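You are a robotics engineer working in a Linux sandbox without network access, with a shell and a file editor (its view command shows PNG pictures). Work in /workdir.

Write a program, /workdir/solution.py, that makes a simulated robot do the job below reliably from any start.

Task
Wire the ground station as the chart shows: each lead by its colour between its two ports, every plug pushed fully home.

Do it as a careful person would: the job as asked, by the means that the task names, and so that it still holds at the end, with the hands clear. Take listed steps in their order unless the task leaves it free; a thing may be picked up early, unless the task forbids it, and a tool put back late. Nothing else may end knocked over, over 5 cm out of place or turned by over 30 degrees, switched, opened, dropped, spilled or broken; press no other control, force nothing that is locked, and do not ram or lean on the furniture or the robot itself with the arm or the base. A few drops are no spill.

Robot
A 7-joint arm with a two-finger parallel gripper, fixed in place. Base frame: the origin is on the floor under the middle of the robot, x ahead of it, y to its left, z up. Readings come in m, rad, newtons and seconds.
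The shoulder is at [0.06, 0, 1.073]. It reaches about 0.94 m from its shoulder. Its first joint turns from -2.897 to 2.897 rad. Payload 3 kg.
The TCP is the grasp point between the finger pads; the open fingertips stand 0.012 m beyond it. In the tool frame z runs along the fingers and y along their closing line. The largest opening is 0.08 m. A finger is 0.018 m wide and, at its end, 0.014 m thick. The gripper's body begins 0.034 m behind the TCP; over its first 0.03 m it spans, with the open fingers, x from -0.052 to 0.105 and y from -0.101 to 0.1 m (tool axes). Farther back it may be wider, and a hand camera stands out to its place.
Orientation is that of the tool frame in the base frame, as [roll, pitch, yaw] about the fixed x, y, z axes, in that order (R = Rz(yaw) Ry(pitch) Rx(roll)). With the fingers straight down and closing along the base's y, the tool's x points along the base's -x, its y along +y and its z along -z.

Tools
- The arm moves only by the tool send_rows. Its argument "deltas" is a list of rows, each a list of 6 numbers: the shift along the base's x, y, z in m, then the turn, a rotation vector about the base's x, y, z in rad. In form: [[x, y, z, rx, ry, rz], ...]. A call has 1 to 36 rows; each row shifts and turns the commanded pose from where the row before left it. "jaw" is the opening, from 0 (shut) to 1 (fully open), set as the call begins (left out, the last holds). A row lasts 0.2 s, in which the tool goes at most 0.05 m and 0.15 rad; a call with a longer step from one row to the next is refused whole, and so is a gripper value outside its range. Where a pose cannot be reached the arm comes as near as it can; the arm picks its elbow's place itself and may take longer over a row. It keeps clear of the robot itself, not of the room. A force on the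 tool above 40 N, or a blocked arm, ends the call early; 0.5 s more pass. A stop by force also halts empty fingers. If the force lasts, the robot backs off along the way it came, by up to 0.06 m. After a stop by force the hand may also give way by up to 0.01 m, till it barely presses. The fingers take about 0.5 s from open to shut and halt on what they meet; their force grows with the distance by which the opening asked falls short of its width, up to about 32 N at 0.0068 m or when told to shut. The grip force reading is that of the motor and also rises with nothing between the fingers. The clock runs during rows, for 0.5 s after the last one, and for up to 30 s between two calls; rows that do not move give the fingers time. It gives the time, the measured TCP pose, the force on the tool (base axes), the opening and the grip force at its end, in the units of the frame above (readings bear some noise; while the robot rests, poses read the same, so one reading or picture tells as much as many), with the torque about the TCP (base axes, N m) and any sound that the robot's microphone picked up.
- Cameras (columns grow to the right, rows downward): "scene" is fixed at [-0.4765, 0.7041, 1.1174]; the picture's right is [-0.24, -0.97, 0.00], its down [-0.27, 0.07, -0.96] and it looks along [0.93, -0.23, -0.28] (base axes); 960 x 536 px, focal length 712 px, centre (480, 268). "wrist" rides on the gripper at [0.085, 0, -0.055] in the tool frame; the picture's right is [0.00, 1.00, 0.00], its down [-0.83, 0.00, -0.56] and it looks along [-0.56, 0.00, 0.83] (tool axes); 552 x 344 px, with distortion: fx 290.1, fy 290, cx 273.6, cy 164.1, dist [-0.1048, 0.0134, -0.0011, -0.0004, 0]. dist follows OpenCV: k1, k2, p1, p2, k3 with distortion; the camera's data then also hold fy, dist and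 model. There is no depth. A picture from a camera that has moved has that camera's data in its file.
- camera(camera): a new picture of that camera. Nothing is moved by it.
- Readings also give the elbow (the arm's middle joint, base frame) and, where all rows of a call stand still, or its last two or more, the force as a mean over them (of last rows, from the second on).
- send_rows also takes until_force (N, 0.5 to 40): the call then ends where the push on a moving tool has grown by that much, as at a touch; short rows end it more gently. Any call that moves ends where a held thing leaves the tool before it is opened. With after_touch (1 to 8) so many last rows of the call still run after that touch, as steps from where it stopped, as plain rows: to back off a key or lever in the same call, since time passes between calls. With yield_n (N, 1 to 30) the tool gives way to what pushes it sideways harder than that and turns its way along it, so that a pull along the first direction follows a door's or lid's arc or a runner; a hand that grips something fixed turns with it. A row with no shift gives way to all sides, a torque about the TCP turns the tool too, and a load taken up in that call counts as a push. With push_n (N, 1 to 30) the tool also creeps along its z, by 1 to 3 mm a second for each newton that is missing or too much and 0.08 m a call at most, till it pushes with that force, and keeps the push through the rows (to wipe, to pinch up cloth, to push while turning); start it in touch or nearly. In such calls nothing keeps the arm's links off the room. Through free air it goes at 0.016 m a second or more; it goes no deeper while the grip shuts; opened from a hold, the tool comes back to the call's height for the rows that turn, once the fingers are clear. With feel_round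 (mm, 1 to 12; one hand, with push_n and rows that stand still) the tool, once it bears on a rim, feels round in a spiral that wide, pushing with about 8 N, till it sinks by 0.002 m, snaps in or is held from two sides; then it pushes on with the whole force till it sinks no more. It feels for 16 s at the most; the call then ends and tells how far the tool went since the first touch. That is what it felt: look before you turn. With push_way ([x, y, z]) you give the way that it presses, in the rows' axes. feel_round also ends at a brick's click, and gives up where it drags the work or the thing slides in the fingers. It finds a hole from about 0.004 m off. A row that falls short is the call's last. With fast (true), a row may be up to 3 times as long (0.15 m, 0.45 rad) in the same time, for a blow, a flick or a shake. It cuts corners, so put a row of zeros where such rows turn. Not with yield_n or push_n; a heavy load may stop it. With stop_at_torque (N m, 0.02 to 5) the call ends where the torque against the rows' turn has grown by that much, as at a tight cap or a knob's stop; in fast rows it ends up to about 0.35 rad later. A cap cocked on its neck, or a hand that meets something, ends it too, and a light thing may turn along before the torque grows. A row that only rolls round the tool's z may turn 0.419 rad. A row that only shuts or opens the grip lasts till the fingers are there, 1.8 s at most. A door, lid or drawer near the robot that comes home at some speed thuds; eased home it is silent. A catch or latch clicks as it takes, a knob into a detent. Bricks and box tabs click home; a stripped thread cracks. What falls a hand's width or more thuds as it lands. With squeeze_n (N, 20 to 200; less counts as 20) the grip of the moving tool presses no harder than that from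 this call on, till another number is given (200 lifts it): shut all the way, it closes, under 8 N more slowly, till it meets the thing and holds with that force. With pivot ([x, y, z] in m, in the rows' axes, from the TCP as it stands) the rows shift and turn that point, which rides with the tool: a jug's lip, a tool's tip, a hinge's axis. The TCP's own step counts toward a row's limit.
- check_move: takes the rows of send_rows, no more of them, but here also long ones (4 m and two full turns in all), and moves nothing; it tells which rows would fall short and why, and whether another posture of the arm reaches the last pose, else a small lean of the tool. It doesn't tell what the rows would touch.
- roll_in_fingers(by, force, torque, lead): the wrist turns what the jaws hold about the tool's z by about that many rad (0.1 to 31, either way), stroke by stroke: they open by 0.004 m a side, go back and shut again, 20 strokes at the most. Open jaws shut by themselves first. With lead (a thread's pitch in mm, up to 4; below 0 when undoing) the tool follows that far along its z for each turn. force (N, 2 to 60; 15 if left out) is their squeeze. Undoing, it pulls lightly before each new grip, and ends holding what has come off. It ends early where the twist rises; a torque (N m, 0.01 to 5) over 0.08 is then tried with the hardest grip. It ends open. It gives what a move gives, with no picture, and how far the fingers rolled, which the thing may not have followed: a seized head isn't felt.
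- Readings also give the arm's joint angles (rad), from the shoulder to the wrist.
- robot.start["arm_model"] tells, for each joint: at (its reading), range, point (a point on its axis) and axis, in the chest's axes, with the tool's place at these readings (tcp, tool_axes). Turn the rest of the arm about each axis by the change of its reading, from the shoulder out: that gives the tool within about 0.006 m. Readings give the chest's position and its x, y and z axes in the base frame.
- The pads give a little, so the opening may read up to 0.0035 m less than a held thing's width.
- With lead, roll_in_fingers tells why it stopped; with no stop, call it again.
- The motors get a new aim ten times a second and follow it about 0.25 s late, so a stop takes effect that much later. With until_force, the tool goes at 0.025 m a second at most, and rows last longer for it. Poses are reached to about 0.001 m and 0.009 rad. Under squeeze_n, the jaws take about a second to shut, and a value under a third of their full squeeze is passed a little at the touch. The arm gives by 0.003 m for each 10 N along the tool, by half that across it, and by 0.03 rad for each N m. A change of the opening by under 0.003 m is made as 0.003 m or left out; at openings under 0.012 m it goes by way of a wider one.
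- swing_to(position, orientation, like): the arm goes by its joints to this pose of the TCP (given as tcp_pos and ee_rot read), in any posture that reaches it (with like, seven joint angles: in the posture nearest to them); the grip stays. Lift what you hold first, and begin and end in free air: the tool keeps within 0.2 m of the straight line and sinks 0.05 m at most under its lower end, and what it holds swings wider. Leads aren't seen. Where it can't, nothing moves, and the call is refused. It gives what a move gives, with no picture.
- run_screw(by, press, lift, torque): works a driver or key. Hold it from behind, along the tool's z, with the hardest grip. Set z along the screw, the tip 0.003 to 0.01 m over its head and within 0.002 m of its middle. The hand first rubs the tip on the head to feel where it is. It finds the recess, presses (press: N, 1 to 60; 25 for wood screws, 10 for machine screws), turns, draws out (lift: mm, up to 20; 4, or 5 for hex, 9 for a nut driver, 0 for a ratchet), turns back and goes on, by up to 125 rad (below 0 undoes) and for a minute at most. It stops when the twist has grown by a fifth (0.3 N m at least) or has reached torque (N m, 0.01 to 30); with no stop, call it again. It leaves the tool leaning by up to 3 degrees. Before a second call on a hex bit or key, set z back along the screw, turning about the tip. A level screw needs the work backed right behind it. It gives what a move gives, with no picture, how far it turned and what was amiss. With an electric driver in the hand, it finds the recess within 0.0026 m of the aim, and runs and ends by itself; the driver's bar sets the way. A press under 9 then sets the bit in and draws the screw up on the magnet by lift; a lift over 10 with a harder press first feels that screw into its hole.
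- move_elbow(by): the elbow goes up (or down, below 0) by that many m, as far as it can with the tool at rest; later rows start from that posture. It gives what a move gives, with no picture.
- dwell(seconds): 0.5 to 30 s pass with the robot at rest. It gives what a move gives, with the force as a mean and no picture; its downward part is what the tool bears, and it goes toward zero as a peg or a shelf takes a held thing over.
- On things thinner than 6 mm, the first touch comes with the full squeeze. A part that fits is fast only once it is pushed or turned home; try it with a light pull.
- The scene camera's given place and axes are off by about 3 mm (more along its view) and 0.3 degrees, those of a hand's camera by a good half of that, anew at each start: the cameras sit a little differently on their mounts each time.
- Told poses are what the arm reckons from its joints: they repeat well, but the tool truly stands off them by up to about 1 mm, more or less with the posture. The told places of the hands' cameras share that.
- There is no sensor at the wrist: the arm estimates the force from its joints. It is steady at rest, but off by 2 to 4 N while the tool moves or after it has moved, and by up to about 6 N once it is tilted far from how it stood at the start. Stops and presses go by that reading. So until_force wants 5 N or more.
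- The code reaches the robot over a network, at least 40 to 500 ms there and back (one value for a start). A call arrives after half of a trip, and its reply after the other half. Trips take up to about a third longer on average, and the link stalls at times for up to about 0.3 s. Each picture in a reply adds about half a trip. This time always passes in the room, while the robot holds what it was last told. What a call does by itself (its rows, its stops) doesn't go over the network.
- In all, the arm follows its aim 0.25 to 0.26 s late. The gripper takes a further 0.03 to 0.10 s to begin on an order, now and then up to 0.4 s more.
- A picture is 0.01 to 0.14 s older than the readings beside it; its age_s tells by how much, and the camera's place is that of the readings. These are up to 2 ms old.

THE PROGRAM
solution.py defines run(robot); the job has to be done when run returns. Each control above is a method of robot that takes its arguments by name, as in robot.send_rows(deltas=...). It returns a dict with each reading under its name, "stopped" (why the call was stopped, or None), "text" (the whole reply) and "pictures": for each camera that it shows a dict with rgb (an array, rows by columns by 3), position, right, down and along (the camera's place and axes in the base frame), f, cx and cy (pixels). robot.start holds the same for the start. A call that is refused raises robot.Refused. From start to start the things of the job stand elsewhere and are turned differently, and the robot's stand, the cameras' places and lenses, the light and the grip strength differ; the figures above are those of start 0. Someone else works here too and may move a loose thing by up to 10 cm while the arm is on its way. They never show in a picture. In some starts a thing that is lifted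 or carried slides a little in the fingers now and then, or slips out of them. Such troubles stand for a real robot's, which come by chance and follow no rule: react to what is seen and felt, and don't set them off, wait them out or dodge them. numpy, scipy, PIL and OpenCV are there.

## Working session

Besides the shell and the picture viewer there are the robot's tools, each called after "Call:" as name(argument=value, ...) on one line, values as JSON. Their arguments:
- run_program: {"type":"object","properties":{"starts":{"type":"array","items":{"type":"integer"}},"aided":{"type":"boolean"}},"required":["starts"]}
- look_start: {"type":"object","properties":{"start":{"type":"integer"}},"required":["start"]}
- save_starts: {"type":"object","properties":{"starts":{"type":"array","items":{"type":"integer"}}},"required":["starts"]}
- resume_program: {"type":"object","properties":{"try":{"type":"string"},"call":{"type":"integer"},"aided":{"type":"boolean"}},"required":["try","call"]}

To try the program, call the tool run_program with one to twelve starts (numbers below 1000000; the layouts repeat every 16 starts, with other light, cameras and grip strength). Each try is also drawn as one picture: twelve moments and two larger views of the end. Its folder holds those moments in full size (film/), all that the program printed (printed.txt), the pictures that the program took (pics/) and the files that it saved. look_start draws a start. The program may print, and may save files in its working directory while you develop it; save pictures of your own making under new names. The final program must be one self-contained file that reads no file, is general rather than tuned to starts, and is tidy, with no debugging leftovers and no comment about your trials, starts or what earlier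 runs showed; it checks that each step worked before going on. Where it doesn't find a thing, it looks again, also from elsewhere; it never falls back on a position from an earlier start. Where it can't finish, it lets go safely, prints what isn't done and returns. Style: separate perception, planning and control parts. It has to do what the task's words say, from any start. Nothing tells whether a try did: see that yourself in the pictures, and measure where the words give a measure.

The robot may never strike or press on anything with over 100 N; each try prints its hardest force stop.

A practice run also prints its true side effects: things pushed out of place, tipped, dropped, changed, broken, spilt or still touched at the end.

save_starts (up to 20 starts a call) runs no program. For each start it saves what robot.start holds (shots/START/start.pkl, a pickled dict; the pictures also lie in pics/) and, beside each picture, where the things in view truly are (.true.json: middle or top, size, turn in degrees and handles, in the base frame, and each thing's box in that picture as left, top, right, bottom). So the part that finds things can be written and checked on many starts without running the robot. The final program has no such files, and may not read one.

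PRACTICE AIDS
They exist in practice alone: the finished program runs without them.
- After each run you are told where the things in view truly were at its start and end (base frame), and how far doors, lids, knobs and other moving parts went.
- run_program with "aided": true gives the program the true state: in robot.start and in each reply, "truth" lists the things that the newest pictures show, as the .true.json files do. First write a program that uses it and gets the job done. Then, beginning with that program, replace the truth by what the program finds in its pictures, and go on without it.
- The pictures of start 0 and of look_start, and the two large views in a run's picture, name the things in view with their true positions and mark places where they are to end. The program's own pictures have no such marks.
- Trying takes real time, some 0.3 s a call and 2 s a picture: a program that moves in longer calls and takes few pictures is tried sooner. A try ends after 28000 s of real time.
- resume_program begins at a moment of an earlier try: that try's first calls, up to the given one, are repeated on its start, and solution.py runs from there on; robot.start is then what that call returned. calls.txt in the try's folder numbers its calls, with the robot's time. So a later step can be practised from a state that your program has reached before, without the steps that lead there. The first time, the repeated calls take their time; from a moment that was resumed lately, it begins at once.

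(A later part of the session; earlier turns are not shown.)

View /tmp/m.png

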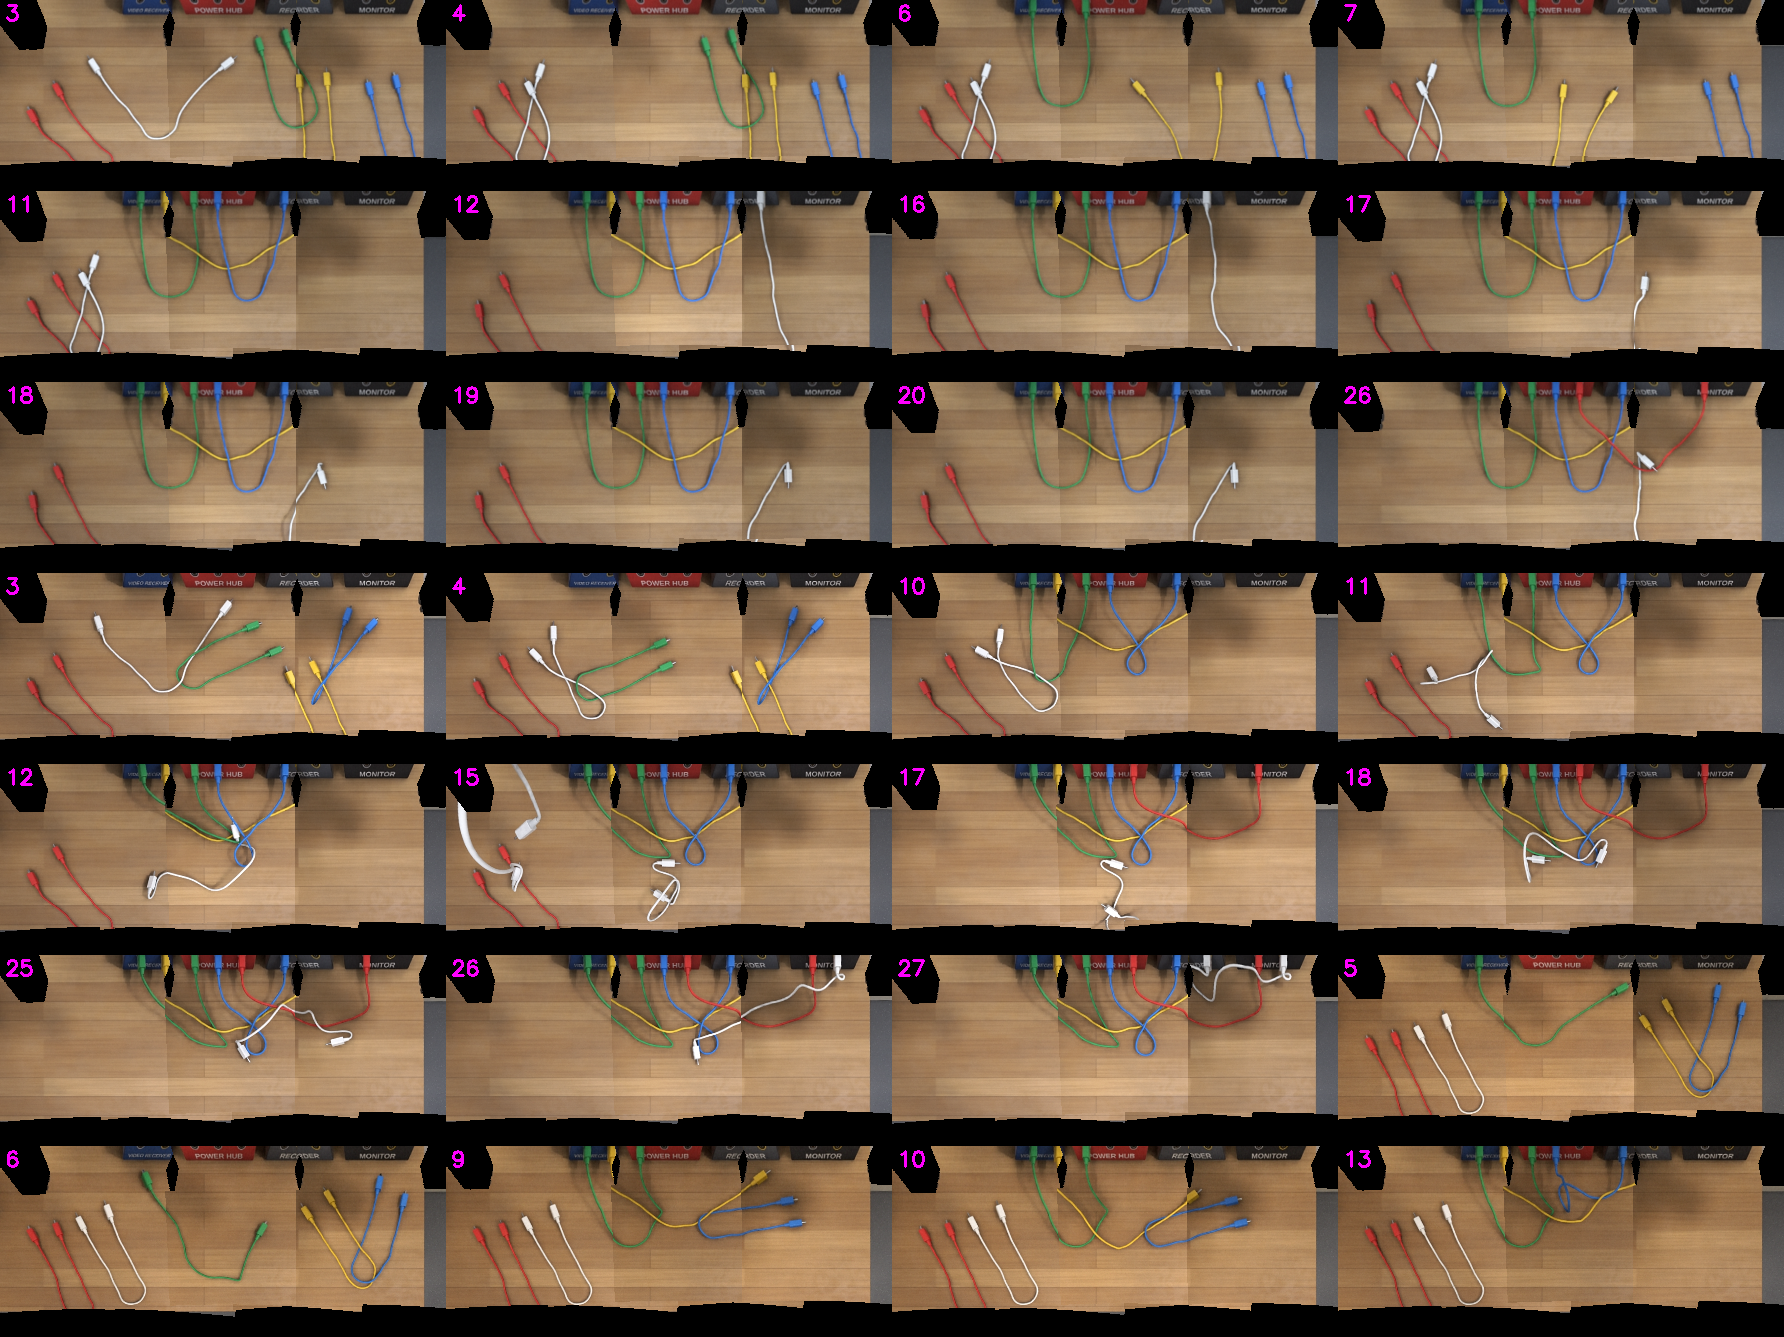

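```bash
cd /workdir; awk '/== map 6 /,/== map 7 /' runs/013_start124/log.txt | cut -c1-170 | sed 's/stopped in row.*//' | head -34; awk '/== map 17 /,/== map 18 /' runs/013_start124/log.txt | cut -c1-170 | sed 's/stopped in row.*//' | sed -n 6,24p; grep -h "swing\|SHORT" -B3 runs/013_start119/log.txt runs/013_start116/log.txt | grep -o "q \[.*\|NOTE.*\|pic.*" | head -30
```

```text
== map 6 8 r(-226,225 y28 m96) r(-171,169 y29 m94) b(511,166 y14 m93) b(570,150 y13 m91) y(420,146 y4 m94) y(241,163 y40 m92) w(-94,127 y-18 m89) w(-115,165 y27 m74)
 choices [('yellow', 240, 1, 0, 0.2)]
 send 11 {'jaw': 0.6} t 383.3 err [ 0.2 -0.3 -0. ] 0.007 F [0.4 1.8 1.3] w 0.0477   q [ 1.2  0.4 -0.1  2.3  0.4  0.3 -0.7] 
  pic 37
 closer (241,163 y40 m93) [0.8 0.1 0.2] 
 grasp 0.17  [0.7 0.2 0. ] 0.015
 send 3 {'jaw': 0.29} t 385.8 err [-0.6 -0.3 -1.1] 0.011 F [1.  0.2 0.9] w 0.0229   q [ 1.2  0.5 -0.   2.3  0.4  0.2 -0.7] 
 send 1 {} t 386.9 err [-0.1 -0.9 -1.1] 0.009 F [0.5 0.1 0.7] w 0.0229   q [ 1.2  0.5 -0.   2.3  0.4  0.2 -0.7] 
 send 1 {'until_force': 7} t 389.3 err [ 0.2 -1.  -0.7] 0.011 F [0.8 1.2 1.3] w 0.0229   q [ 1.2  0.6  0.   2.2  0.4  0.1 -0.7] 
 send 1 {'jaw': 0.0} t 390.7 err [ 0.2 -0.9 -0.5] 0.008 F [0.8 1.5 1.5] w 0.0118   q [ 1.2  0.6  0.   2.2  0.4  0.1 -0.7] 
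 hold [ 0.9  0.  -9. ] -11 [[241.0, 160.0], [-12.0, 160.0]]
 send 1 {'until_force': 7} t 392.1 err [ 0.1 -0.6 -0.8] 0.006 F [1.4 1.2 1.2] w 0.0118   q [ 1.2  0.6 -0.   2.2  0.4  0.2 -0.7] 
 send 2 {'until_force': 7} t 394.8 err [-0.2 -0.1 -1.1] 0.01 F [2.1 0.7 0.6] w 0.0118   q [ 1.2  0.5 -0.1  2.3  0.4  0.2 -0.7] 
 send 8 {'until_force': 7} t 397.3 err [-1.4 -0.7 -1. ] 0.013 F [0.8 1.  2. ] w 0.0118   q [ 1.5  0.6 -0.4  2.   0.3  0.8  0.1] 
 send 7 {'until_force': 7} t 408.4 err [-0.8 -0.3 -0.9] 0.014 F [1.7 1.5 1.2] w 0.0118   q [ 1.7  0.9 -0.3  1.4  0.3  1.   0.5] 
 send 2 {'until_force': 7} t 412.3 err [-0.5 -0.8 -0.3] 0.006 F [1.1 2.4 1.5] w 0.0118   q [ 1.6  0.9 -0.3  1.4  0.3  1.   0.4] 
 send 3 {'until_force': 7} t 415.8 err [-0.2 -0.8 -1.4] 0.004 F [1.4 1.4 1.2] w 0.0118   q [ 1.6  0.9 -0.4  1.5  0.3  0.6  0.4] 
 send 1 {'until_force': 7} t 417.7 err [-0.6 -0.8 -1.2] 0.004 F [0.8 1.6 2.2] w 0.0118   q [ 1.6  1.  -0.4  1.4  0.3  0.7  0.4] 
 send 1 {} t 418.9 err [-0.4 -0.9 -1. ] 0.002 F [1.  1.9 2. ] w 0.0118   q [ 1.6  1.  -0.4  1.4  0.3  0.7  0.4] 
  at [ 0.2 18.9 -0. ] [-0.6 -2.   2. ] 0
 send 1 {'until_force': 7} t 420.7 err [-6.8 -6.3 -1.7] 0.008 F [2.6 3.7 0.9] w 0.0118  
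  at [-0.4  7.4 -0.7] [-0.8 -4.5  0.9] 0
 send 8 {'push_n': 20} t 423.2 err [2.4 2.8 0.2] 0.019 F [-10.3 -18.3   6. ] w 0.0118   q [ 1.6  1.1 -0.3  1.2  0.3  0.7  0.4] 
  at [-0.7  3.7 -0.5] [ 5.7 20.2  6. ] [ -8.6 -15.9   5.3]
  at [-0.7  3.7 -0.5] [ 5.7 20.2  6. ] [ -8.6 -15.9   5.3]
 send 1 {} t 424.4 err [ 1.3  2.5 -1.1] 0.009 F [-6.4 -5.6  1.2] w 0.0118   q [ 1.6  1.1 -0.3  1.3  0.3  0.7  0.4] 
  at [-0.7  4.  -0.7] [-0.5  8.5  1.2] 0
 send 1 {} t 425.6 err [-0.3  0.1 -0.6] 0.004 F [-6.2 -5.6  1.1] w 0.0118   q [ 1.6  1.1 -0.4  1.3  0.3  0.7  0.4] 
 send 10 {'push_n': 30} t 428.5 err [ 0.2  0.7 -0.4] 0.013 F [-17.  -25.1   6.6] w 0.0118   q [ 1.6  1.1 -0.3  1.2  0.3  0.7  0.4] 
  at [-0.7  3.4 -0.7] [ 5.8 29.7  6.6] [-16.5 -24.2   6.5]
 send 1 {} t 429.7 err [ 2.6  3.6 -1.2] 0.017 F [-9.3 -7.6  0.2] w 0.0118   q [ 1.6  1.1 -0.3  1.3  0.3  0.7  0.4] 
  at [-0.5  3.4 -0.9] [-1.2 12.   0.2] 0
 send 1 {} t 430.8 err [-0.3  0.3 -0.5] 0.007 F [-9.4 -7.4 -1.1] w 0.0118   q [ 1.6  1.1 -0.3  1.3  0.3  0.7  0.4] 
 send 10 {'push_n': 30} t 433.8 err [-0.3  0.5 -0.4] 0.012 F [-19.2 -25.1   4. ] w 0.0118   q [ 1.6  1.1 -0.3  1.2  0.3  0.7  0.4] 
 closer (376,177 y176 z10 p2 m86) [-2.  -1.6  0.3] 
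 grasp 0.0  [3.07 0.23 0.  ] 0.0172
 send 3 {'jaw': 0.29} t 1037.0 err [-0.4 -0.6  0.1] 0.004 F [0.9 2.1 2.3] w 0.0226   q [ 0.2  0.6  0.7  2.1 -0.5  0.8 -2.6] 
 send 1 {'until_force': 7} t 1039.5 err [-0.3 -0.6 -0.4] 0.007 F [0.4 2.6 3.7] w 0.0226   q [ 0.2  0.7  0.6  2.1 -0.6  0.8 -2.6] 
 send 1 {'jaw': 0.0} t 1041.0 err [-0.3 -0.7 -0.2] 0.006 F [0.6 2.7 3.7] w 0.0118   q [ 0.2  0.7  0.6  2.1 -0.6  0.8 -2.6] 
 hold [-0.4 -0.  -7.1] -12 []
 send 1 {'until_force': 7} t 1042.7 err [-0.4 -0.6 -0. ] 0.004 F [0.  1.7 2.7] w 0.0118   q [ 0.2  0.7  0.6  2.1 -0.5  0.8 -2.6] 
 send 2 {'until_force': 7} t 1045.5 err [-0.7 -0.3 -0.1] 0.004 F [0.6 0.3 2.6] w 0.0118   q [ 0.2  0.6  0.7  2.1 -0.5  0.8 -2.6] 
 send 25 {'until_force': 7} t 1051.6 err [ 0.4 -1.5 -0.3] 0.004 F [-0.4  1.4  2.3] w 0.0118   q [ 0.8  0.6  0.1  2.  -0.   0.7  0.1] 
 send 3 {'until_force': 7} t 1055.8 err [ 0.1 -1.1  0.1] 0.006 F [ 0.  -0.2  2.1] w 0.0118   q [ 0.8  0.6  0.   2.  -0.1  0.3  0.1] 
 send 1 {'until_force': 7} t 1057.9 err [-0.1 -1.  -0.3] 0.007 F [-1.3  0.   2.6] w 0.0118   q [ 0.8  0.7  0.   1.9 -0.1  0.3  0.1] 
 send 1 {} t 1059.2 err [ 0.1 -1.6 -0.2] 0.006 F [-0.8  0.   2.6] w 0.0118   q [ 0.8  0.7  0.   1.9 -0.1  0.3  0.1] 
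 send 1 {} t 1060.6 err [ 0.2 -1.4 -0.3] 0.007 F [-1.3 -0.3  2.5] w 0.0118   q [ 0.8  0.7  0.   1.9 -0.1  0.3  0.1] 
  at [ 0.1 18.8 -0.1] [-0.7  1.1  2.5] 0
 send 1 {'until_force': 7} t 1062.7 err [-8.5 -8.   0.3] 0.008 F [-3.4 -2.2  3.9] w 0.0118  
  at [-1.4  9.9  0.5] [-0.8  4.   3.9] 0
 send 8 {'push_n': 20} t 1065.4 err [ 2.2  3.8 -0.8] 0.009 F [-18.  -14.8   6.8] w 0.0118   q [ 0.8  0.7  0.   1.8 -0.1  0.4  0.1] 
  at [-2.6  5.6 -0.3] [-2.2 23.2  6.8] [-13.2 -10.5   6.1]
  at [-2.6  5.6 -0.3] [-2.2 23.2  6.8] [-13.2 -10.5   6.1]
q [ 2.8  0.6 -2.   2.2  0.7  0.7 -0.3] 
pic 9
q [ 2.9  0.6 -2.   2.2  0.7  0.8 -0.3] SHORT row 1 (row 1: the arm would meet the robot's body; short by 0.014 m and 0.052 rad)
NOTE swing [ 0.9 -0.3  0.   2.3  0.   1.2  0.1] None
q [ 2.2  0.8 -0.9  2.4  1.3  0.7  0.7] 
q [ 2.6  0.5 -1.5  2.5  0.8  0.8  1. ] 
q [ 2.1 -0.6 -1.   2.3 -0.5  1.4  0.6] 
NOTE swing [ 0.9 -0.3  0.   2.3  0.   1.2  0.1] None
q [-0.1  0.2  1.1  2.2 -0.1  1.1  0.4] 
pic 69
q [-0.1 -0.5  0.9  2.3  0.4  1.3 -0.2] 
NOTE swing [ 0.9 -0.3  0.   2.3  0.   1.2  0.1] None
q [ 2.3  0.3 -1.3  2.7  0.1 -0.1  0.6] 
q [ 2.2 -0.7 -0.9  2.4 -0.5  1.3  0.8] 
NOTE swing [ 1.2 -0.4 -0.   2.4  0.   1.2  0.4] None
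q [0.2 0.1 1.1 2.3 0.  1.1 0.5] 
pic 35
q [ 0.3 -0.6  0.8  2.4  0.4  1.3  0. ] 
NOTE swing [ 1.2 -0.4 -0.   2.4  0.   1.2  0.4] None
```

```bash
cd /workdir; for r in 119 116 118; do awk '/== map 0 /{exit} {print}' runs/013_start$r/log.txt | grep -o "q \[[^]]*\]\|pic.*\|swing" | awk '{ if ($1=="q") printf "(%s)", $0; else printf " %s |", $0}' | sed 's/q \[ */[/g; s/  */ /g'; echo; done; for r in runs/013_start*/log.txt; do python3 - $r <<'E'
import sys,re,numpy as np
L=open(sys.argv[1]).read(); L=L[L.index('== map 0'):]
q=np.array([[float(x) for x in m.split()] for m in re.findall(r'q \[([^\]]*)\]',L)]); print(sys.argv[1][9:17],q.min(0),q.max(0))
E
done
```

```text
([1.2 -0.4 -0.3 2.8 -0.4 0.4 0.4]) pic 0 |([1. 0.4 0.3 2.3 0.9 -0.1 -1. ]) pic 1 |([1.9 0.7 -0.6 2. 0.6 0.5 0.2]) pic 2 |([1.8 0.5 -0.8 1.9 0.6 0.9 0.5]) pic 3 |([1.7 0.6 -0.6 2.2 0.6 0.4 -0.2]) pic 4 |([1.4 0.5 -0.5 2.3 0.8 0.3 -0.6]) pic 5 |([1.3 0.4 -0.7 2.1 0.3 0.8 -0.9]) pic 6 |([1. 0.6 -0.5 2.1 0.8 0.4 -0.9]) pic 7 |([1.3 0.4 -0.4 2.4 1.2 -0.1 -0.6]) pic 8 |([1.6 0.3 -0.8 2.5 0.9 -0. -0.4])([2.8 0.6 -2. 2.2 0.7 0.7 -0.3]) pic 9 |([2.9 0.6 -2. 2.2 0.7 0.8 -0.3]) swing |([1.2 0.4 0.3 1.7 0.1 1.2 0.7]) pic 10 |([0.9 0.1 0.2 2.2 0.1 1.1 0.2]) pic 11 |([0.6 0.1 -0.1 2.2 -0.1 1.1 -0.3]) pic 12 |
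([1.1 -0.4 -0. 2.8 -0.3 0.4 0.6]) pic 0 |([1.3 0.4 -0. 2.3 -0.9 -0.1 0.8]) pic 1 |([1.3 0.6 0.1 1.9 -0.4 0.5 1. ]) pic 2 |([1.1 0.4 0.2 2. 0. 0.8 1. ]) pic 3 |([1.1 0.4 0.1 2.3 -0.4 0.3 0.8]) pic 4 |([0.8 0.3 0.1 2.5 -0.3 0.2 0.4]) pic 5 |([0.4 0.2 0.4 2.3 -0.2 0.8 -0.5]) pic 6 |([0.4 0.3 0.2 2.4 -0.1 0.2 -0.1]) pic 7 |([2. 0.3 -1.1 2.7 0.1 -0.2 0.6]) pic 8 |([2.3 0.3 -1.3 2.7 0.1 -0.1 0.6])([2.2 -0.7 -0.9 2.4 -0.5 1.3 0.8]) swing |([1.1 -0.2 0.1 2.3 -0.3 0.6 0.6]) pic 9 |([1.4 0.5 0.3 1.6 0.1 1.2 0.8]) pic 10 |([1. 0.1 0.2 2.3 0.1 1.1 0.4]) pic 11 |([0.7 -0.1 -0. 2.4 -0. 1.1 -0.1]) pic 12 |
([1.1 -0.1 -0. 2.5 -0.3 0.4 0.5]) pic 0 |([1.1 0.5 0.2 2.1 -0.4 0. 0.2]) pic 1 |([1.4 0.8 -0.1 1.5 -0.1 0.6 0.7]) pic 2 |([1.3 0.6 -0. 1.6 0.1 1. 0.9]) pic 3 |([1.2 0.6 -0.1 1.9 -0.1 0.4 0.5]) pic 4 |([0.9 0.5 -0. 2.1 -0.1 0.3 0.2]) pic 5 |([0.7 0.4 0.1 1.9 -0.1 0.9 -0.5]) pic 6 |([0.6 0.5 0. 2.1 0.1 0.3 -0.2]) pic 7 |([1.6 0.5 -0.7 2.4 0. -0. 0.6]) pic 8 |([1.7 0.4 -0.8 2.4 0. 0. 0.6])([2.2 0.1 -1.1 2. -0.2 0.6 0.5]) pic 9 |([2.3 -0.2 -1.1 2.1 -0.2 1.2 0.5]) swing |([1.4 0.8 0.2 1.1 0. 1.4 0.8]) pic 10 |([1. 0.3 0.1 1.9 0.1 1.2 0.4]) pic 11 |([0.7 0.2 -0. 2.1 -0. 1.2 -0.1]) pic 12 |
start112 [ 0.6  0.  -0.5  0.8 -0.2  0.  -1.5] [1.8 1.3 0.5 2.4 0.4 1.6 1.3]
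start114 [ 0.3 -0.4 -0.8  1.  -0.8 -0.  -1. ] [2.1 1.2 0.7 2.7 0.4 1.4 2.1]
start116 [ 0.2 -0.6 -0.9  1.  -1.  -0.2 -2.8] [2.  1.2 1.1 3.  1.4 1.5 2.1]
start117 [ 0.  -0.2 -0.2  0.9 -0.7  0.2 -1. ] [1.5 1.  0.8 2.4 0.1 1.5 1.8]
start118 [ 0.4 -0.2 -1.1  0.8 -0.7 -0.  -3.3] [2.2 1.3 0.7 2.6 1.2 1.6 2. ]
start119 [-0.7 -0.6 -1.5  1.3 -1.2  0.1 -2.4] [2.6 1.  1.3 2.8 1.3 1.4 2. ]
start122 [ 0.5  0.  -0.7  0.8 -0.4  0.2 -1.1] [2.  1.4 0.5 2.3 0.6 1.6 1.4]
start124 [ 0.2 -0.1 -0.8  0.7 -0.6 -0.1 -3.1] [2.1 1.3 0.7 2.7 0.7 1.5 1.5]
```

```bash
cd /workdir && ls && wc -l src/*.py && cat build.sh && cat src/a_base.py
```

```text
build.sh
dev
old
pics
runs
shots
solution.py
src
start0
  194 src/a_base.py
  206 src/b_station.py
   67 src/c_chart.py
  296 src/d_leads.py
  364 src/e_plan.py
  116 src/f_arm.py
  359 src/g_job.py
 1602 total
#!/bin/bash
cd /workdir
if [ "$1" = final ]; then cat src/*.py | grep -v '#DBG' > solution.py; else cat src/*.py dev/debug.py > solution.py; echo "$2" >> solution.py; fi
python3 -c "import ast;ast.parse(open('solution.py').read())"
"""Wires the ground station: reads the chart, then plugs in each lead, plug by plug.

The file has four parts: geometry, perception, planning and control.
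Lengths are in metres and angles in radians, in the robot's base frame unless said otherwise.
"""
import contextlib
import itertools
from dataclasses import astuple, dataclass, replace
from functools import cached_property

import cv2
import numpy as np
from scipy.ndimage import gaussian_filter1d, map_coordinates
from scipy.optimize import least_squares
from scipy.spatial.transform import Rotation

# ======================================================================================
# Geometry: the measures of the things, frames and cameras
# ======================================================================================

UP = np.array([0.0, 0.0, 1.0])
COLOURS = ("red", "green", "blue", "yellow", "white")


@dataclass(frozen=True)
class DeviceType:
    name: str
    shade: int      # channel in case_masks: blue, red or dark
    middle: float   # usual place along the row, from the first port
    width: float
    depth: float
    ports: tuple    # (label, offset to the right of the middle, length of the pin that it takes)


POWER_PIN, VIDEO_PIN = 0.009, 0.013
DEVICE_TYPES = (
    DeviceType("receiver", 0, 0.024, 0.108, 0.072, (("POWER", -0.024, POWER_PIN), ("OUT", 0.024, VIDEO_PIN))),
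    DeviceType("hub", 1, 0.182, 0.148, 0.082,
               (("9 V", -0.046, POWER_PIN), ("5 V", 0.0, POWER_PIN), ("12 V", 0.046, POWER_PIN))),
    DeviceType("recorder", 2, 0.358, 0.148, 0.076,
               (("POWER", -0.046, POWER_PIN), ("IN", 0.0, VIDEO_PIN), ("OUT", 0.046, VIDEO_PIN))),
    DeviceType("monitor", 2, 0.528, 0.136, 0.058, (("POWER", -0.024, POWER_PIN), ("IN", 0.024, VIDEO_PIN))),
)
ROW_LENGTH = 0.552      # first port to last port
CASE_HEIGHT = 0.066
PORT_HEIGHT = 0.036
USUAL_BENCH_Z = 0.74    # first guess only; the bench's height is measured

BODY_LENGTH, BODY_WIDTH = 0.028, 0.013      # a plug's grip
RELIEF_LENGTH = 0.011                       # the cone between grip and cord
CORD_RADIUS, CORD_LENGTH = 0.002, 0.42


def unit(v):
    return v / np.linalg.norm(v)


def heading(yaw):
    return np.array([np.cos(yaw), np.sin(yaw), 0.0])


def wrap(angle):
    return (angle + np.pi) % (2 * np.pi) - np.pi


def turn(vector):
    return Rotation.from_rotvec(vector).as_matrix()


TOOL_TO_LEVEL = np.diag([-1.0, 1.0, -1.0])


@dataclass(frozen=True)
class Pose:
    """The TCP with the fingers down, tipped by tilt toward yaw and rolled about that heading.

    The camera trails behind. The yaw is not wrapped, so it also says which way round the wrist has gone.
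    """
    position: np.ndarray
    yaw: float
    tilt: float
    roll: float = 0.0

    @classmethod
    def of(cls, reading, near_yaw):
        level = Rotation.from_euler("xyz", reading["ee_rot"]).as_matrix() @ TOOL_TO_LEVEL
        yaw, roll, pitch = Rotation.from_matrix(level).as_euler("ZXY")
        return cls(np.array(reading["tcp_pos"]), near_yaw + wrap(yaw - near_yaw), -pitch, roll)

    @cached_property
    def axes(self):
        """The hand's forward, left and up; up runs from the fingertips to the wrist."""
        return Rotation.from_euler("ZXY", [self.yaw, self.roll, -self.tilt]).as_matrix()

    def shifted(self, by):
        return replace(self, position=self.position + by)

    def angle_to(self, other):
        return abs(other.yaw - self.yaw) + np.hypot(other.tilt - self.tilt, other.roll - self.roll)

    def toward(self, other, share):
        return Pose(*(a + share * (b - a) for a, b in zip(astuple(self), astuple(other))))


@dataclass(frozen=True)
class Stand:
    """An upright frame on the bench: right along a face, out from it toward the robot, and up."""
    origin: np.ndarray
    yaw: float      # the heading into the face

    @property
    def ahead(self):
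        return heading(self.yaw)

    @property
    def right(self):
        return np.cross(self.ahead, UP)

    @cached_property
    def axes(self):
        return np.column_stack([self.right, -self.ahead, UP])

    def at(self, right, out, up):
        return self.origin + np.stack(np.broadcast_arrays(right, out, up), -1) @ self.axes.T

    def local(self, points):
        return (points - self.origin) @ self.axes


@dataclass
class View:
    """A picture with its camera. The axes' columns are right, down and along."""
    rgb: np.ndarray
    position: np.ndarray
    axes: np.ndarray
    focal: np.ndarray
    centre: np.ndarray
    dist: np.ndarray
    hand: tuple = None      # (pose, opening) for the wrist camera

    @classmethod
    def of(cls, picture, hand=None):
        axes = np.column_stack([picture["right"], picture["down"], picture["along"]])
        return cls(np.ascontiguousarray(picture["rgb"]), np.array(picture["position"], float), axes,
                   np.array([picture["f"], picture.get("fy", picture["f"])]),
                   np.array([picture["cx"], picture["cy"]]), np.array(picture.get("dist", [0.0] * 5), float), hand)

    def corrected(self, mount):
        """The view with the camera shifted and turned on its mount by six numbers in its own axes."""
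        return replace(self, position=self.position + self.axes @ mount[:3], axes=self.axes @ turn(mount[3:]))

    def project(self, points):
        """Pixels of the points; those behind the camera or far outside its field land far off the picture."""
        p = (np.asarray(points) - self.position) @ self.axes
        depth = np.maximum(p[..., 2], 1e-4)
        x, y = p[..., 0] / depth, p[..., 1] / depth
        k1, k2, p1, p2, k3 = self.dist
        r2 = x * x + y * y
        gain = 1 + r2 * (k1 + r2 * (k2 + r2 * k3))
        bent = np.stack([x * gain + 2 * p1 * x * y + p2 * (r2 + 2 * x * x),
                         y * gain + p1 * (r2 + 2 * y * y) + 2 * p2 * x * y], -1)
        return np.clip(bent * self.focal + self.centre, -5000, 5000)

    def rays(self, pixels):
        flat = ((np.asarray(pixels, float) - self.centre) / self.focal).reshape(-1, 1, 2)
        xy = cv2.undistortPoints(flat, np.eye(3), self.dist).reshape(-1, 2)
        return (np.column_stack([xy, np.ones(len(xy))]) @ self.axes.T).reshape(np.shape(pixels)[:-1] + (3,))

    def on_level(self, pixels, z):
        rays = self.rays(pixels)
        return self.position + rays * ((z - self.position[2]) / rays[..., 2:])

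    def shows(self, point, margin):
        u, v = self.project(point)
        return margin < u < self.rgb.shape[1] - margin and margin < v < self.rgb.shape[0] - margin

    def sample(self, image, points, mode=cv2.INTER_LINEAR):
        """The image's values at a grid of points; zero outside the picture."""
        uv = self.project(points).astype(np.float32)
        return cv2.remap(image, uv[..., 0], uv[..., 1], mode)


def lattice(low, high, step):
    axes = [np.linspace(a, b, max(1, int(np.ceil((b - a) / step)) + 1)) for a, b in zip(low, high)]
    return np.stack(np.meshgrid(*axes), -1).reshape(-1, 3)


def box_corners(low, high):
    return np.array(list(itertools.product(*zip(low, high))))


def paint_hull(mask, view, points):
    cv2.fillConvexPoly(mask, cv2.convexHull(np.rint(view.project(points)).astype(np.int32)), 1)
```

```bash
cd /workdir && cat src/e_plan.py
```

```text
# ======================================================================================
# Planning
# ======================================================================================

SHOULDER = np.array([0.06, 0.0, 1.073])
WRIST_REACH = 0.710         # shoulder to wrist with the elbow all but straight
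FINGER_TIP, FINGER_HALF_WIDTH, FINGER_THICKNESS = 0.012, 0.009, 0.014
GRIP_OPENING, PINCH_OPENING = 0.023, 0.016
GRASP_LIMIT = 3.5           # a grasp that costs more is too likely to catch something else
USUAL_TILT = 0.2
CARRY_HEIGHT, CARRY_LANE = 0.07, 0.11    # a held plug travels this high and at least this far from the row
CORD_TRAIL = 0.04           # the cord leaves a held plug this far behind the TCP
TAUT_SPAN = 0.38            # from there to the lead's other plug, when that begins to be drawn along
REST_AREA = ((-0.25, 0.10, 0), (ROW_LENGTH + 0.02, 0.23, 0))     # where plugs may be laid, in the row's frame
IN_THE_WAY = 0.04           # a loose plug this near a lead's ports, along the row, would end up under its cord
BERTH = 0.055               # the width of bench that a plug set aside takes

HAND_POINTS = np.vstack([
    lattice((-0.024, -0.102, 0.035), (0.024, 0.102, 0.035), 0.008),     # the body's underside
    lattice((-0.032, -0.102, 0.060), (0.032, 0.102, 0.100), 0.020),     # the body
    lattice((0.030, -0.018, 0.039), (0.053, 0.018, 0.090), 0.012),      # the box on its front
    lattice((-0.106, -0.018, 0.034), (-0.040, 0.018, 0.090), 0.012),    # the camera
    lattice((-0.055, -0.055, 0.120), (0.055, 0.055, 0.240), 0.030)])    # the wrist


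def finger_points(opening):
    tip = lattice((-FINGER_HALF_WIDTH, 0, -FINGER_TIP), (FINGER_HALF_WIDTH, FINGER_THICKNESS, 0.008), 0.007)
    root = lattice((-0.010, 0.012, 0.022), (0.010, 0.030, 0.022), 0.007)
    finger = np.vstack([tip, root]) + (0, opening / 2, 0)
    return np.vstack([finger, finger * (1, -1, 1)])


def bearing_of(point):
    return float(np.arctan2(point[1], point[0] - SHOULDER[0]))


def within_reach(pose):
    """Whether the arm reaches the pose, with the wrist's last joint short of its stops."""
    up = pose.axes[:, 2]
    to_shoulder = SHOULDER - pose.position - 0.207 * up
    rise = to_shoulder @ up
    return (np.hypot(np.linalg.norm(to_shoulder - rise * up) - 0.088, rise) < WRIST_REACH
            and -1.7 < pose.yaw - bearing_of(pose.position) < 3.3)


def drawn_within_reach(view):
    """A pose to look from, drawn toward the robot and tipped away from it as far as the reach asks."""
    for _ in range(15):
        if not within_reach(view):
            view = replace(view.shifted(-0.01 * heading(bearing_of(view.position))), tilt=view.tilt + 0.04)
    return view


class Room:
    """What the hand has to keep off: the devices with screen and aerials, the chart, and the plugs that are in."""

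    def __init__(self, station, seated):
        self.station, self.row = station, station.row
        self.boxes, numbers = [], itertools.count()
        for kind, stand in zip(DEVICE_TYPES, station.stands):
            boxes = [((-kind.width / 2, -kind.depth, -0.1), (kind.width / 2, 0, CASE_HEIGHT))]
            boxes += {"monitor": [((-0.066, -0.075, 0), (0.066, -0.034, 0.150))],
                      "receiver": [((-0.066, -0.072, 0), (0.066, -0.044, 0.152))],
                      "hub": [((-0.25, -0.40, 0), (0.35, -0.120, 0.360))]}.get(kind.name, [])
            boxes += [((offset - 0.007, 0, PORT_HEIGHT - 0.007), (offset + 0.007, 0.039, PORT_HEIGHT + 0.007))
                      for _, offset, _ in kind.ports if next(numbers) in seated]
            self.boxes.append((stand, np.array(boxes)))

    def clearance(self, points):
        gaps = []
        for stand, boxes in self.boxes:
            local = stand.local(points)[:, None]
            beyond = np.maximum(np.maximum(boxes[:, 0] - local, local - boxes[:, 1]), 0)
            gaps.append(np.sqrt((beyond ** 2).sum(2).min()))
        return min(gaps)

    def admits(self, pose, opening, margin=0.003):
        body = pose.position + HAND_POINTS @ pose.axes.T
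        fingers = pose.position + finger_points(opening) @ pose.axes.T
        return (within_reach(pose) and body[:, 2].min() > self.station.bench_z + 0.014
                and self.clearance(np.vstack([body, fingers])) > margin)

    def admits_descent(self, pose, opening):
        return all(self.admits(pose.shifted(rise * UP), opening) for rise in (0, 0.03, 0.06))


def tip_drop(pose, opening):
    """How far below the TCP the lowest corner of the fingertips lies."""
    half = opening / 2 + FINGER_THICKNESS
    return -(box_corners((-FINGER_HALF_WIDTH, -half, -FINGER_TIP), (FINGER_HALF_WIDTH, half, 0)) @ pose.axes[2]).min()


def wrist_yaws(yaw, row):
    """The heading as the wrist can reach it, going round one way or the other."""
    turned = row.yaw + wrap(yaw - row.yaw)
    return turned, turned + 2 * np.pi


def seat_pose(room, hold, port):
    """The pose in which the held plug is home in the port; None if the hand can't be there."""
    for roll in (0.0, 0.12, -0.12, 0.24, -0.24):
        pose = Pose(np.zeros(3), wrist_yaws(port.yaw, room.row)[0], -hold.pitch, roll)
        pose = pose.shifted(Plug.seated(hold.colour, port).centre - pose.axes @ hold.offset)
        if room.admits(pose, GRIP_OPENING, 0.0015):
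            return pose
    return None


@dataclass(frozen=True)
class Grasp:
    pose: Pose
    opening: float
    cost: float
    on_cord: bool = False


def finger_tracks(pose, inner, opening, z):
    """Points at height z that the fingertips come down on or sweep over as they shut to inner."""
    side = lattice((-0.011, inner, 0), (0.011, opening / 2 + FINGER_THICKNESS, 0), 0.002)
    flat = replace(pose, tilt=0.0, roll=0.0)
    tips = pose.position - FINGER_TIP * pose.axes[:, 2]
    return np.append(tips[:2], z) + np.vstack([side, side * (1, -1, 1)]) @ flat.axes.T


def lowered_to(pose, opening, floor):
    """The pose with the fingertips just at the floor's height, still astride the line that it was on."""
    rise = floor + tip_drop(pose, opening) - pose.position[2]
    return pose.shifted(rise * (UP + np.tan(pose.roll) * np.cross(heading(pose.yaw), UP)))


def misses_near(misses, point):
    return sum(np.linalg.norm(point[:2] - miss[:2]) < 0.012 for miss in misses)


def plan_grasp(room, plug, clutter, port=None, limit=np.inf):
    """The best grasp on a plug's grip: one that can go on into the port or, without a port, any that moves it."""
    bench_z, options = room.station.bench_z, []
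    along = np.arange(-0.03, 0.026, 0.002)
    covered = clutter(np.array([plug.along(x) + 0.006 * UP for x in along]))
    tilts = (USUAL_TILT, 0.15, 0.28, 0.36) if port else (USUAL_TILT, 0.32, 0.05, -0.15, -0.35)
    for flip, skew, tilt, roll, back, rise in itertools.product(
            (0,) if port else (0, np.pi), (0, 0.15, -0.15, 0.3, -0.3), tilts, (0, 0.12, -0.12),
            (0.002, 0.0, 0.005, 0.008) if port else (0.002, 0.008, -0.004, -0.009), (0.0015, 0.005)):
        cost = (3 * abs(skew) + 2 * abs(tilt - USUAL_TILT) + 5 * abs(roll) + 60 * abs(back - 0.002)
                + 100 * (rise - 0.0015) + 0.3 * flip + covered @ np.where(abs(along + back) < 0.0105, 1.5, 0.25))
        options.append((cost, flip, skew, tilt, roll, back, rise))
    best = None
    for cost, flip, skew, tilt, roll, back, rise in sorted(options):
        if cost >= limit:
            break
        opening = GRIP_OPENING + 0.02 * abs(skew)
        for yaw in wrist_yaws(plug.yaw + flip + skew, room.row):
            pose = Pose(plug.along(-back), yaw, tilt + np.clip(plug.pitch * np.cos(flip), -0.4, 0.15), roll)
            pose = lowered_to(pose, opening, max(bench_z + rise, plug.centre[2] - BODY_WIDTH / 2))
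            if not within_reach(pose):
                continue
            in_way = clutter(finger_tracks(pose, 0.008, opening, bench_z + 0.004)).mean()
            total = cost + in_way * (15 if rise > 0.004 else 40)
            if (total < limit and room.admits_descent(pose, opening)
                    and (not port or seat_pose(room, Hold.taken(plug, pose), port))):
                best, limit = Grasp(pose, opening, total), total
    return best


def plan_pinch(room, bench, plug, misses):
    """The best grasp on the cord behind a plug, to draw the plug out of a place where it can't be taken."""
    cord, clutter, best = bench.trace_cord(plug, 0.2), bench.clutter_round(plug), None
    for k, flip, tilt in itertools.product(range(2, len(cord) - 2), (0, np.pi), (0.0, 0.2, -0.2)):
        way = cord[k - 2] - cord[k + 2]
        for yaw in wrist_yaws(np.arctan2(way[1], way[0]) + flip, room.row):
            pose = lowered_to(Pose(cord[k], yaw, tilt), PINCH_OPENING, room.station.bench_z + 0.0003)
            cost = (0.5 + 0.1 * abs(k - 3) + 0.3 * flip + abs(tilt) + 2 * misses_near(misses, cord[k])
                    + 40 * clutter(finger_tracks(pose, 0.005, PINCH_OPENING, cord[k, 2])).mean())
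            if cost < (best.cost if best else 2 * GRASP_LIMIT) and room.admits_descent(pose, PINCH_OPENING):
                best = Grasp(pose, PINCH_OPENING, cost, on_cord=True)
    return best


@dataclass(frozen=True)
class Step:
    """Take the plug over the places in via to the port of this number or, with no port, lay it in the berth.

    The berth is a stretch along the row.
    """
    plug: Plug
    mate: Plug
    grasp: Grasp
    port: int = None
    via: tuple = ()
    berth: tuple = (-np.inf, np.inf)


def plan_rest(room, bench, step, pose):
    """Where to lay down a plug that was taken at the pose: on bare bench, in its berth, facing the row."""
    row, plug = room.row, step.plug
    foot = np.append(plug.centre[:2], room.station.bench_z)
    places = lattice(*REST_AREA, 0.01)
    spots = row.at(*places.T)
    costs = (30 * bench.value(cv2.blur(bench.occupied(plug.colour, 0.4), (29, 33)), spots)
             + 4 * np.linalg.norm(spots - foot, axis=1) + 6 * abs(places[:, 1] - 0.17)
             + 50 * abs(places[:, 0] - places[:, 0].clip(*step.berth)))
    if step.mate and step.mate.seat:
        costs += 50 * np.maximum(np.linalg.norm(spots - step.mate.centre, axis=1) + CORD_TRAIL - TAUT_SPAN, 0)
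    for spot in spots[costs.argsort()[:400]]:
        if not within_reach(Pose(spot + 0.05 * UP + 0.02 * row.ahead, row.yaw, USUAL_TILT)):
            continue
        for off in (0, 0.5, -0.5, 1, -1):
            for yaw in wrist_yaws(pose.yaw + row.yaw + off - plug.yaw, row):
                rest = replace(pose, position=spot + turn((yaw - pose.yaw) * UP) @ (pose.position - foot), yaw=yaw)
                if room.admits_descent(rest, GRIP_OPENING):
                    return rest
    return pose


def strides(points):
    return np.linalg.norm(np.diff(points, axis=0), axis=1)


def polyline(corners):
    return np.vstack([np.linspace(a, b, int(length / 0.004) + 2)
                      for a, b, length in zip(corners, corners[1:], strides(corners))])


def dragged(point, path):
    """The track of a loose plug whose cord is drawn along the path."""
    track = [point]
    for puller in path:
        way = puller - track[-1]
        track.append(track[-1] + way * max(1 - TAUT_SPAN / np.linalg.norm(way), 0))
    return np.array(track)


def plan_route(row, bench, plug, mate, port, other_port):
    """The best way to carry a plug to a port, as (cost, places to pass over).

    It goes round the leads that its own touches, as it might wind round them. It draws the mate over bare bench
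    only, and leaves that on the side where its port is, so that the cord gets no twist.
    """
    start, goal, other = row.local(np.array([plug.centre, port.centre, other_port.centre]))[:, 0]
    occupied = bench.occupied(plug.colour, 0)
    near, around = cv2.blur(occupied, (7, 7)), cv2.blur(occupied, (29, 33))
    touched = cv2.blur(bench.touching(plug.colour), (3, 3))
    ends = np.minimum(goal + np.sign(goal - start) * np.array([0, 0.06, 0.12]), REST_AREA[1][0] + 0.04)
    choices = []
    for via in [()] + [(row.at(start, lane, 0), row.at(end, lane, 0)) for lane in (0.16, 0.2, 0.24) for end in ends]:
        if not all(within_reach(Pose(place + CARRY_HEIGHT * UP, row.yaw, 0.0)) for place in via):
            continue
        path = polyline([plug.centre, *via, row.at(goal, CARRY_LANE, 0), port.centre]) - CORD_TRAIL * row.ahead
        cost = strides(path) @ (0.5 + 200 * bench.value(touched, path[1:]))
        if mate and mate.seat:
            cost += 50 * max(np.linalg.norm(path[len(path) // 4:] - mate.centre, axis=1).max() - TAUT_SPAN, 0)
        elif mate:
            track = dragged(mate.centre, path)
            (before, _, _), (after, out, _) = row.local(track[[0, -1]])
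            crossings = int((start < before) != (goal < after)) + int((goal < after) != (goal < other))
            cost += 1.5 * abs(after - other) + crossings ** 2 + 200 * strides(track) @ bench.value(near, track[1:])
            if strides(track).sum() > 0.01:
                cost += 30 * bench.value(around, track[-1]) + 20 * max(CARRY_LANE - out, 0)
        choices.append((cost, via))
    return min(choices, key=lambda choice: choice[0])


class Planner:
    """Chooses the steps.

    A lead lifted from under another one hooks it, and hooks add up to knots. So the leads are wired one at a time,
    and those that a finished cord would come to lie on are set aside beforehand.
    """

    def __init__(self, station, wiring):
        self.station, self.wiring = station, wiring
        self.pairs = {colour: [n for n, c in enumerate(wiring) if c == colour] for colour in COLOURS}
        self.seated = set()     # the numbers of the ports that have their plug
        self.handled = []       # the colour of each plug that has been moved, in turn
        self.misses = []        # places where a grasp came to nothing

    @property
    def room(self):
        return Room(self.station, self.seated)

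    def free_ports(self, colour):
        return [n for n in self.pairs[colour] if n not in self.seated]

    def along_row(self, thing):
        return self.station.row.local(thing.centre)[0]

    def stretch(self, colours, plugs=()):
        """The part of the row that these leads' ports and these plugs take up."""
        places = [self.along_row(t) for t in [self.station.ports[n] for c in colours for n in self.pairs[c]] + [*plugs]]
        return min(places), max(places)

    def mate_of(self, plug, loose):
        mates = [Plug.seated(plug.colour, self.station.ports[n]) for n in self.pairs[plug.colour] if n in self.seated]
        return next(iter(mates + [p for p in loose if p.colour == plug.colour and p is not plug]), None)

    def grasp_limit(self, plug):
        return GRASP_LIMIT - 2 * misses_near(self.misses, plug.centre) - 4 * max(0.75 - plug.match, 0)

    def any_grasp(self, bench, plug):
        """The best grasp to move the plug by: on its grip or on its cord."""
        by_grip = plan_grasp(self.room, plug, bench.clutter_round(plug), limit=self.grasp_limit(plug))
        if by_grip and by_grip.cost < 1.5:
            return by_grip
        return min(filter(None, (by_grip, plan_pinch(self.room, bench, plug, self.misses))),
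                   key=lambda grasp: grasp.cost, default=None)

    def berths(self, loose, leads):
        """The plugs that lie where earlier leads will run, each with its berth; those that go farthest come first."""
        berths, filled = [], {-1: 0, 1: 0}
        for k in range(len(leads) - 1, 0, -1):
            left, right = self.stretch(leads[:k])
            plugs = [p for p in loose if p.colour == leads[k]]
            rightward = right + IN_THE_WAY + 2 * BERTH < REST_AREA[1][0] and all(
                self.along_row(p) > (left + right) / 2 for p in plugs)
            side, end = (1, right) if rightward else (-1, left)
            for plug in sorted(plugs, key=lambda p: side * self.along_row(p)):
                margin = IN_THE_WAY + BERTH * filled[side]
                if side * (self.along_row(plug) - end) < margin - 0.012 * filled[side]:
                    berths.append((plug, tuple(sorted((end + side * (margin + 0.02), side * np.inf)))))
                    filled[side] += 1
        return berths[::-1]

    def clearing_step(self, bench, loose, leads):
        for plug, berth in self.berths(loose, leads):
            grasp = self.handled.count(plug.colour) < 4 and self.any_grasp(bench, plug)
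            if grasp and grasp.cost < GRASP_LIMIT + 1:
                return Step(plug, self.mate_of(plug, loose), grasp, berth=berth)
        return None

    def wiring_step(self, bench, loose, colour):
        """Takes a plug of the lead to a port, or first to a place where it can be taken properly."""
        ports, choices = self.station.ports, []
        for plug in (p for p in loose if p.colour == colour):
            mate, helping = self.mate_of(plug, loose), None
            for number in self.free_ports(colour):
                cost, via = plan_route(self.station.row, bench, plug, mate, ports[number],
                                       ports[sum(self.pairs[colour]) - number])
                grasp = plan_grasp(self.room, plug, bench.clutter_round(plug), ports[number], self.grasp_limit(plug))
                if grasp:
                    choices.append((cost + grasp.cost, Step(plug, mate, grasp, number, via)))
                    continue
                helping = helping or self.any_grasp(bench, plug)
                if helping:
                    choices.append((cost + GRASP_LIMIT + helping.cost, Step(plug, mate, helping)))
        return min(choices, key=lambda choice: choice[0])[1] if choices else None

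    def open_leads(self):
        return sorted((c for c in COLOURS if self.free_ports(c)), key=lambda c: sum(self.pairs[c]))

    def next_step(self, bench, loose, patient):
        """The next step; while patient, only one for the lead whose turn it is."""
        def rank(colour):
            own = [p for p in loose if p.colour == colour]
            others = np.array([self.along_row(p) for p in loose if p.colour != colour])
            buried, passed = (((left - IN_THE_WAY / 2 < others) & (others < right + IN_THE_WAY / 2)).sum()
                              for left, right in (self.stretch([colour]), self.stretch([colour], own)))
            return len(self.free_ports(colour)), buried, passed

        leads = self.open_leads()
        step = all(len(self.free_ports(c)) == 2 for c in leads) and self.clearing_step(bench, loose, leads)
        for colour in sorted(leads, key=rank)[:1 if patient else None]:
            step = step or self.wiring_step(bench, loose, colour)
        return step
```

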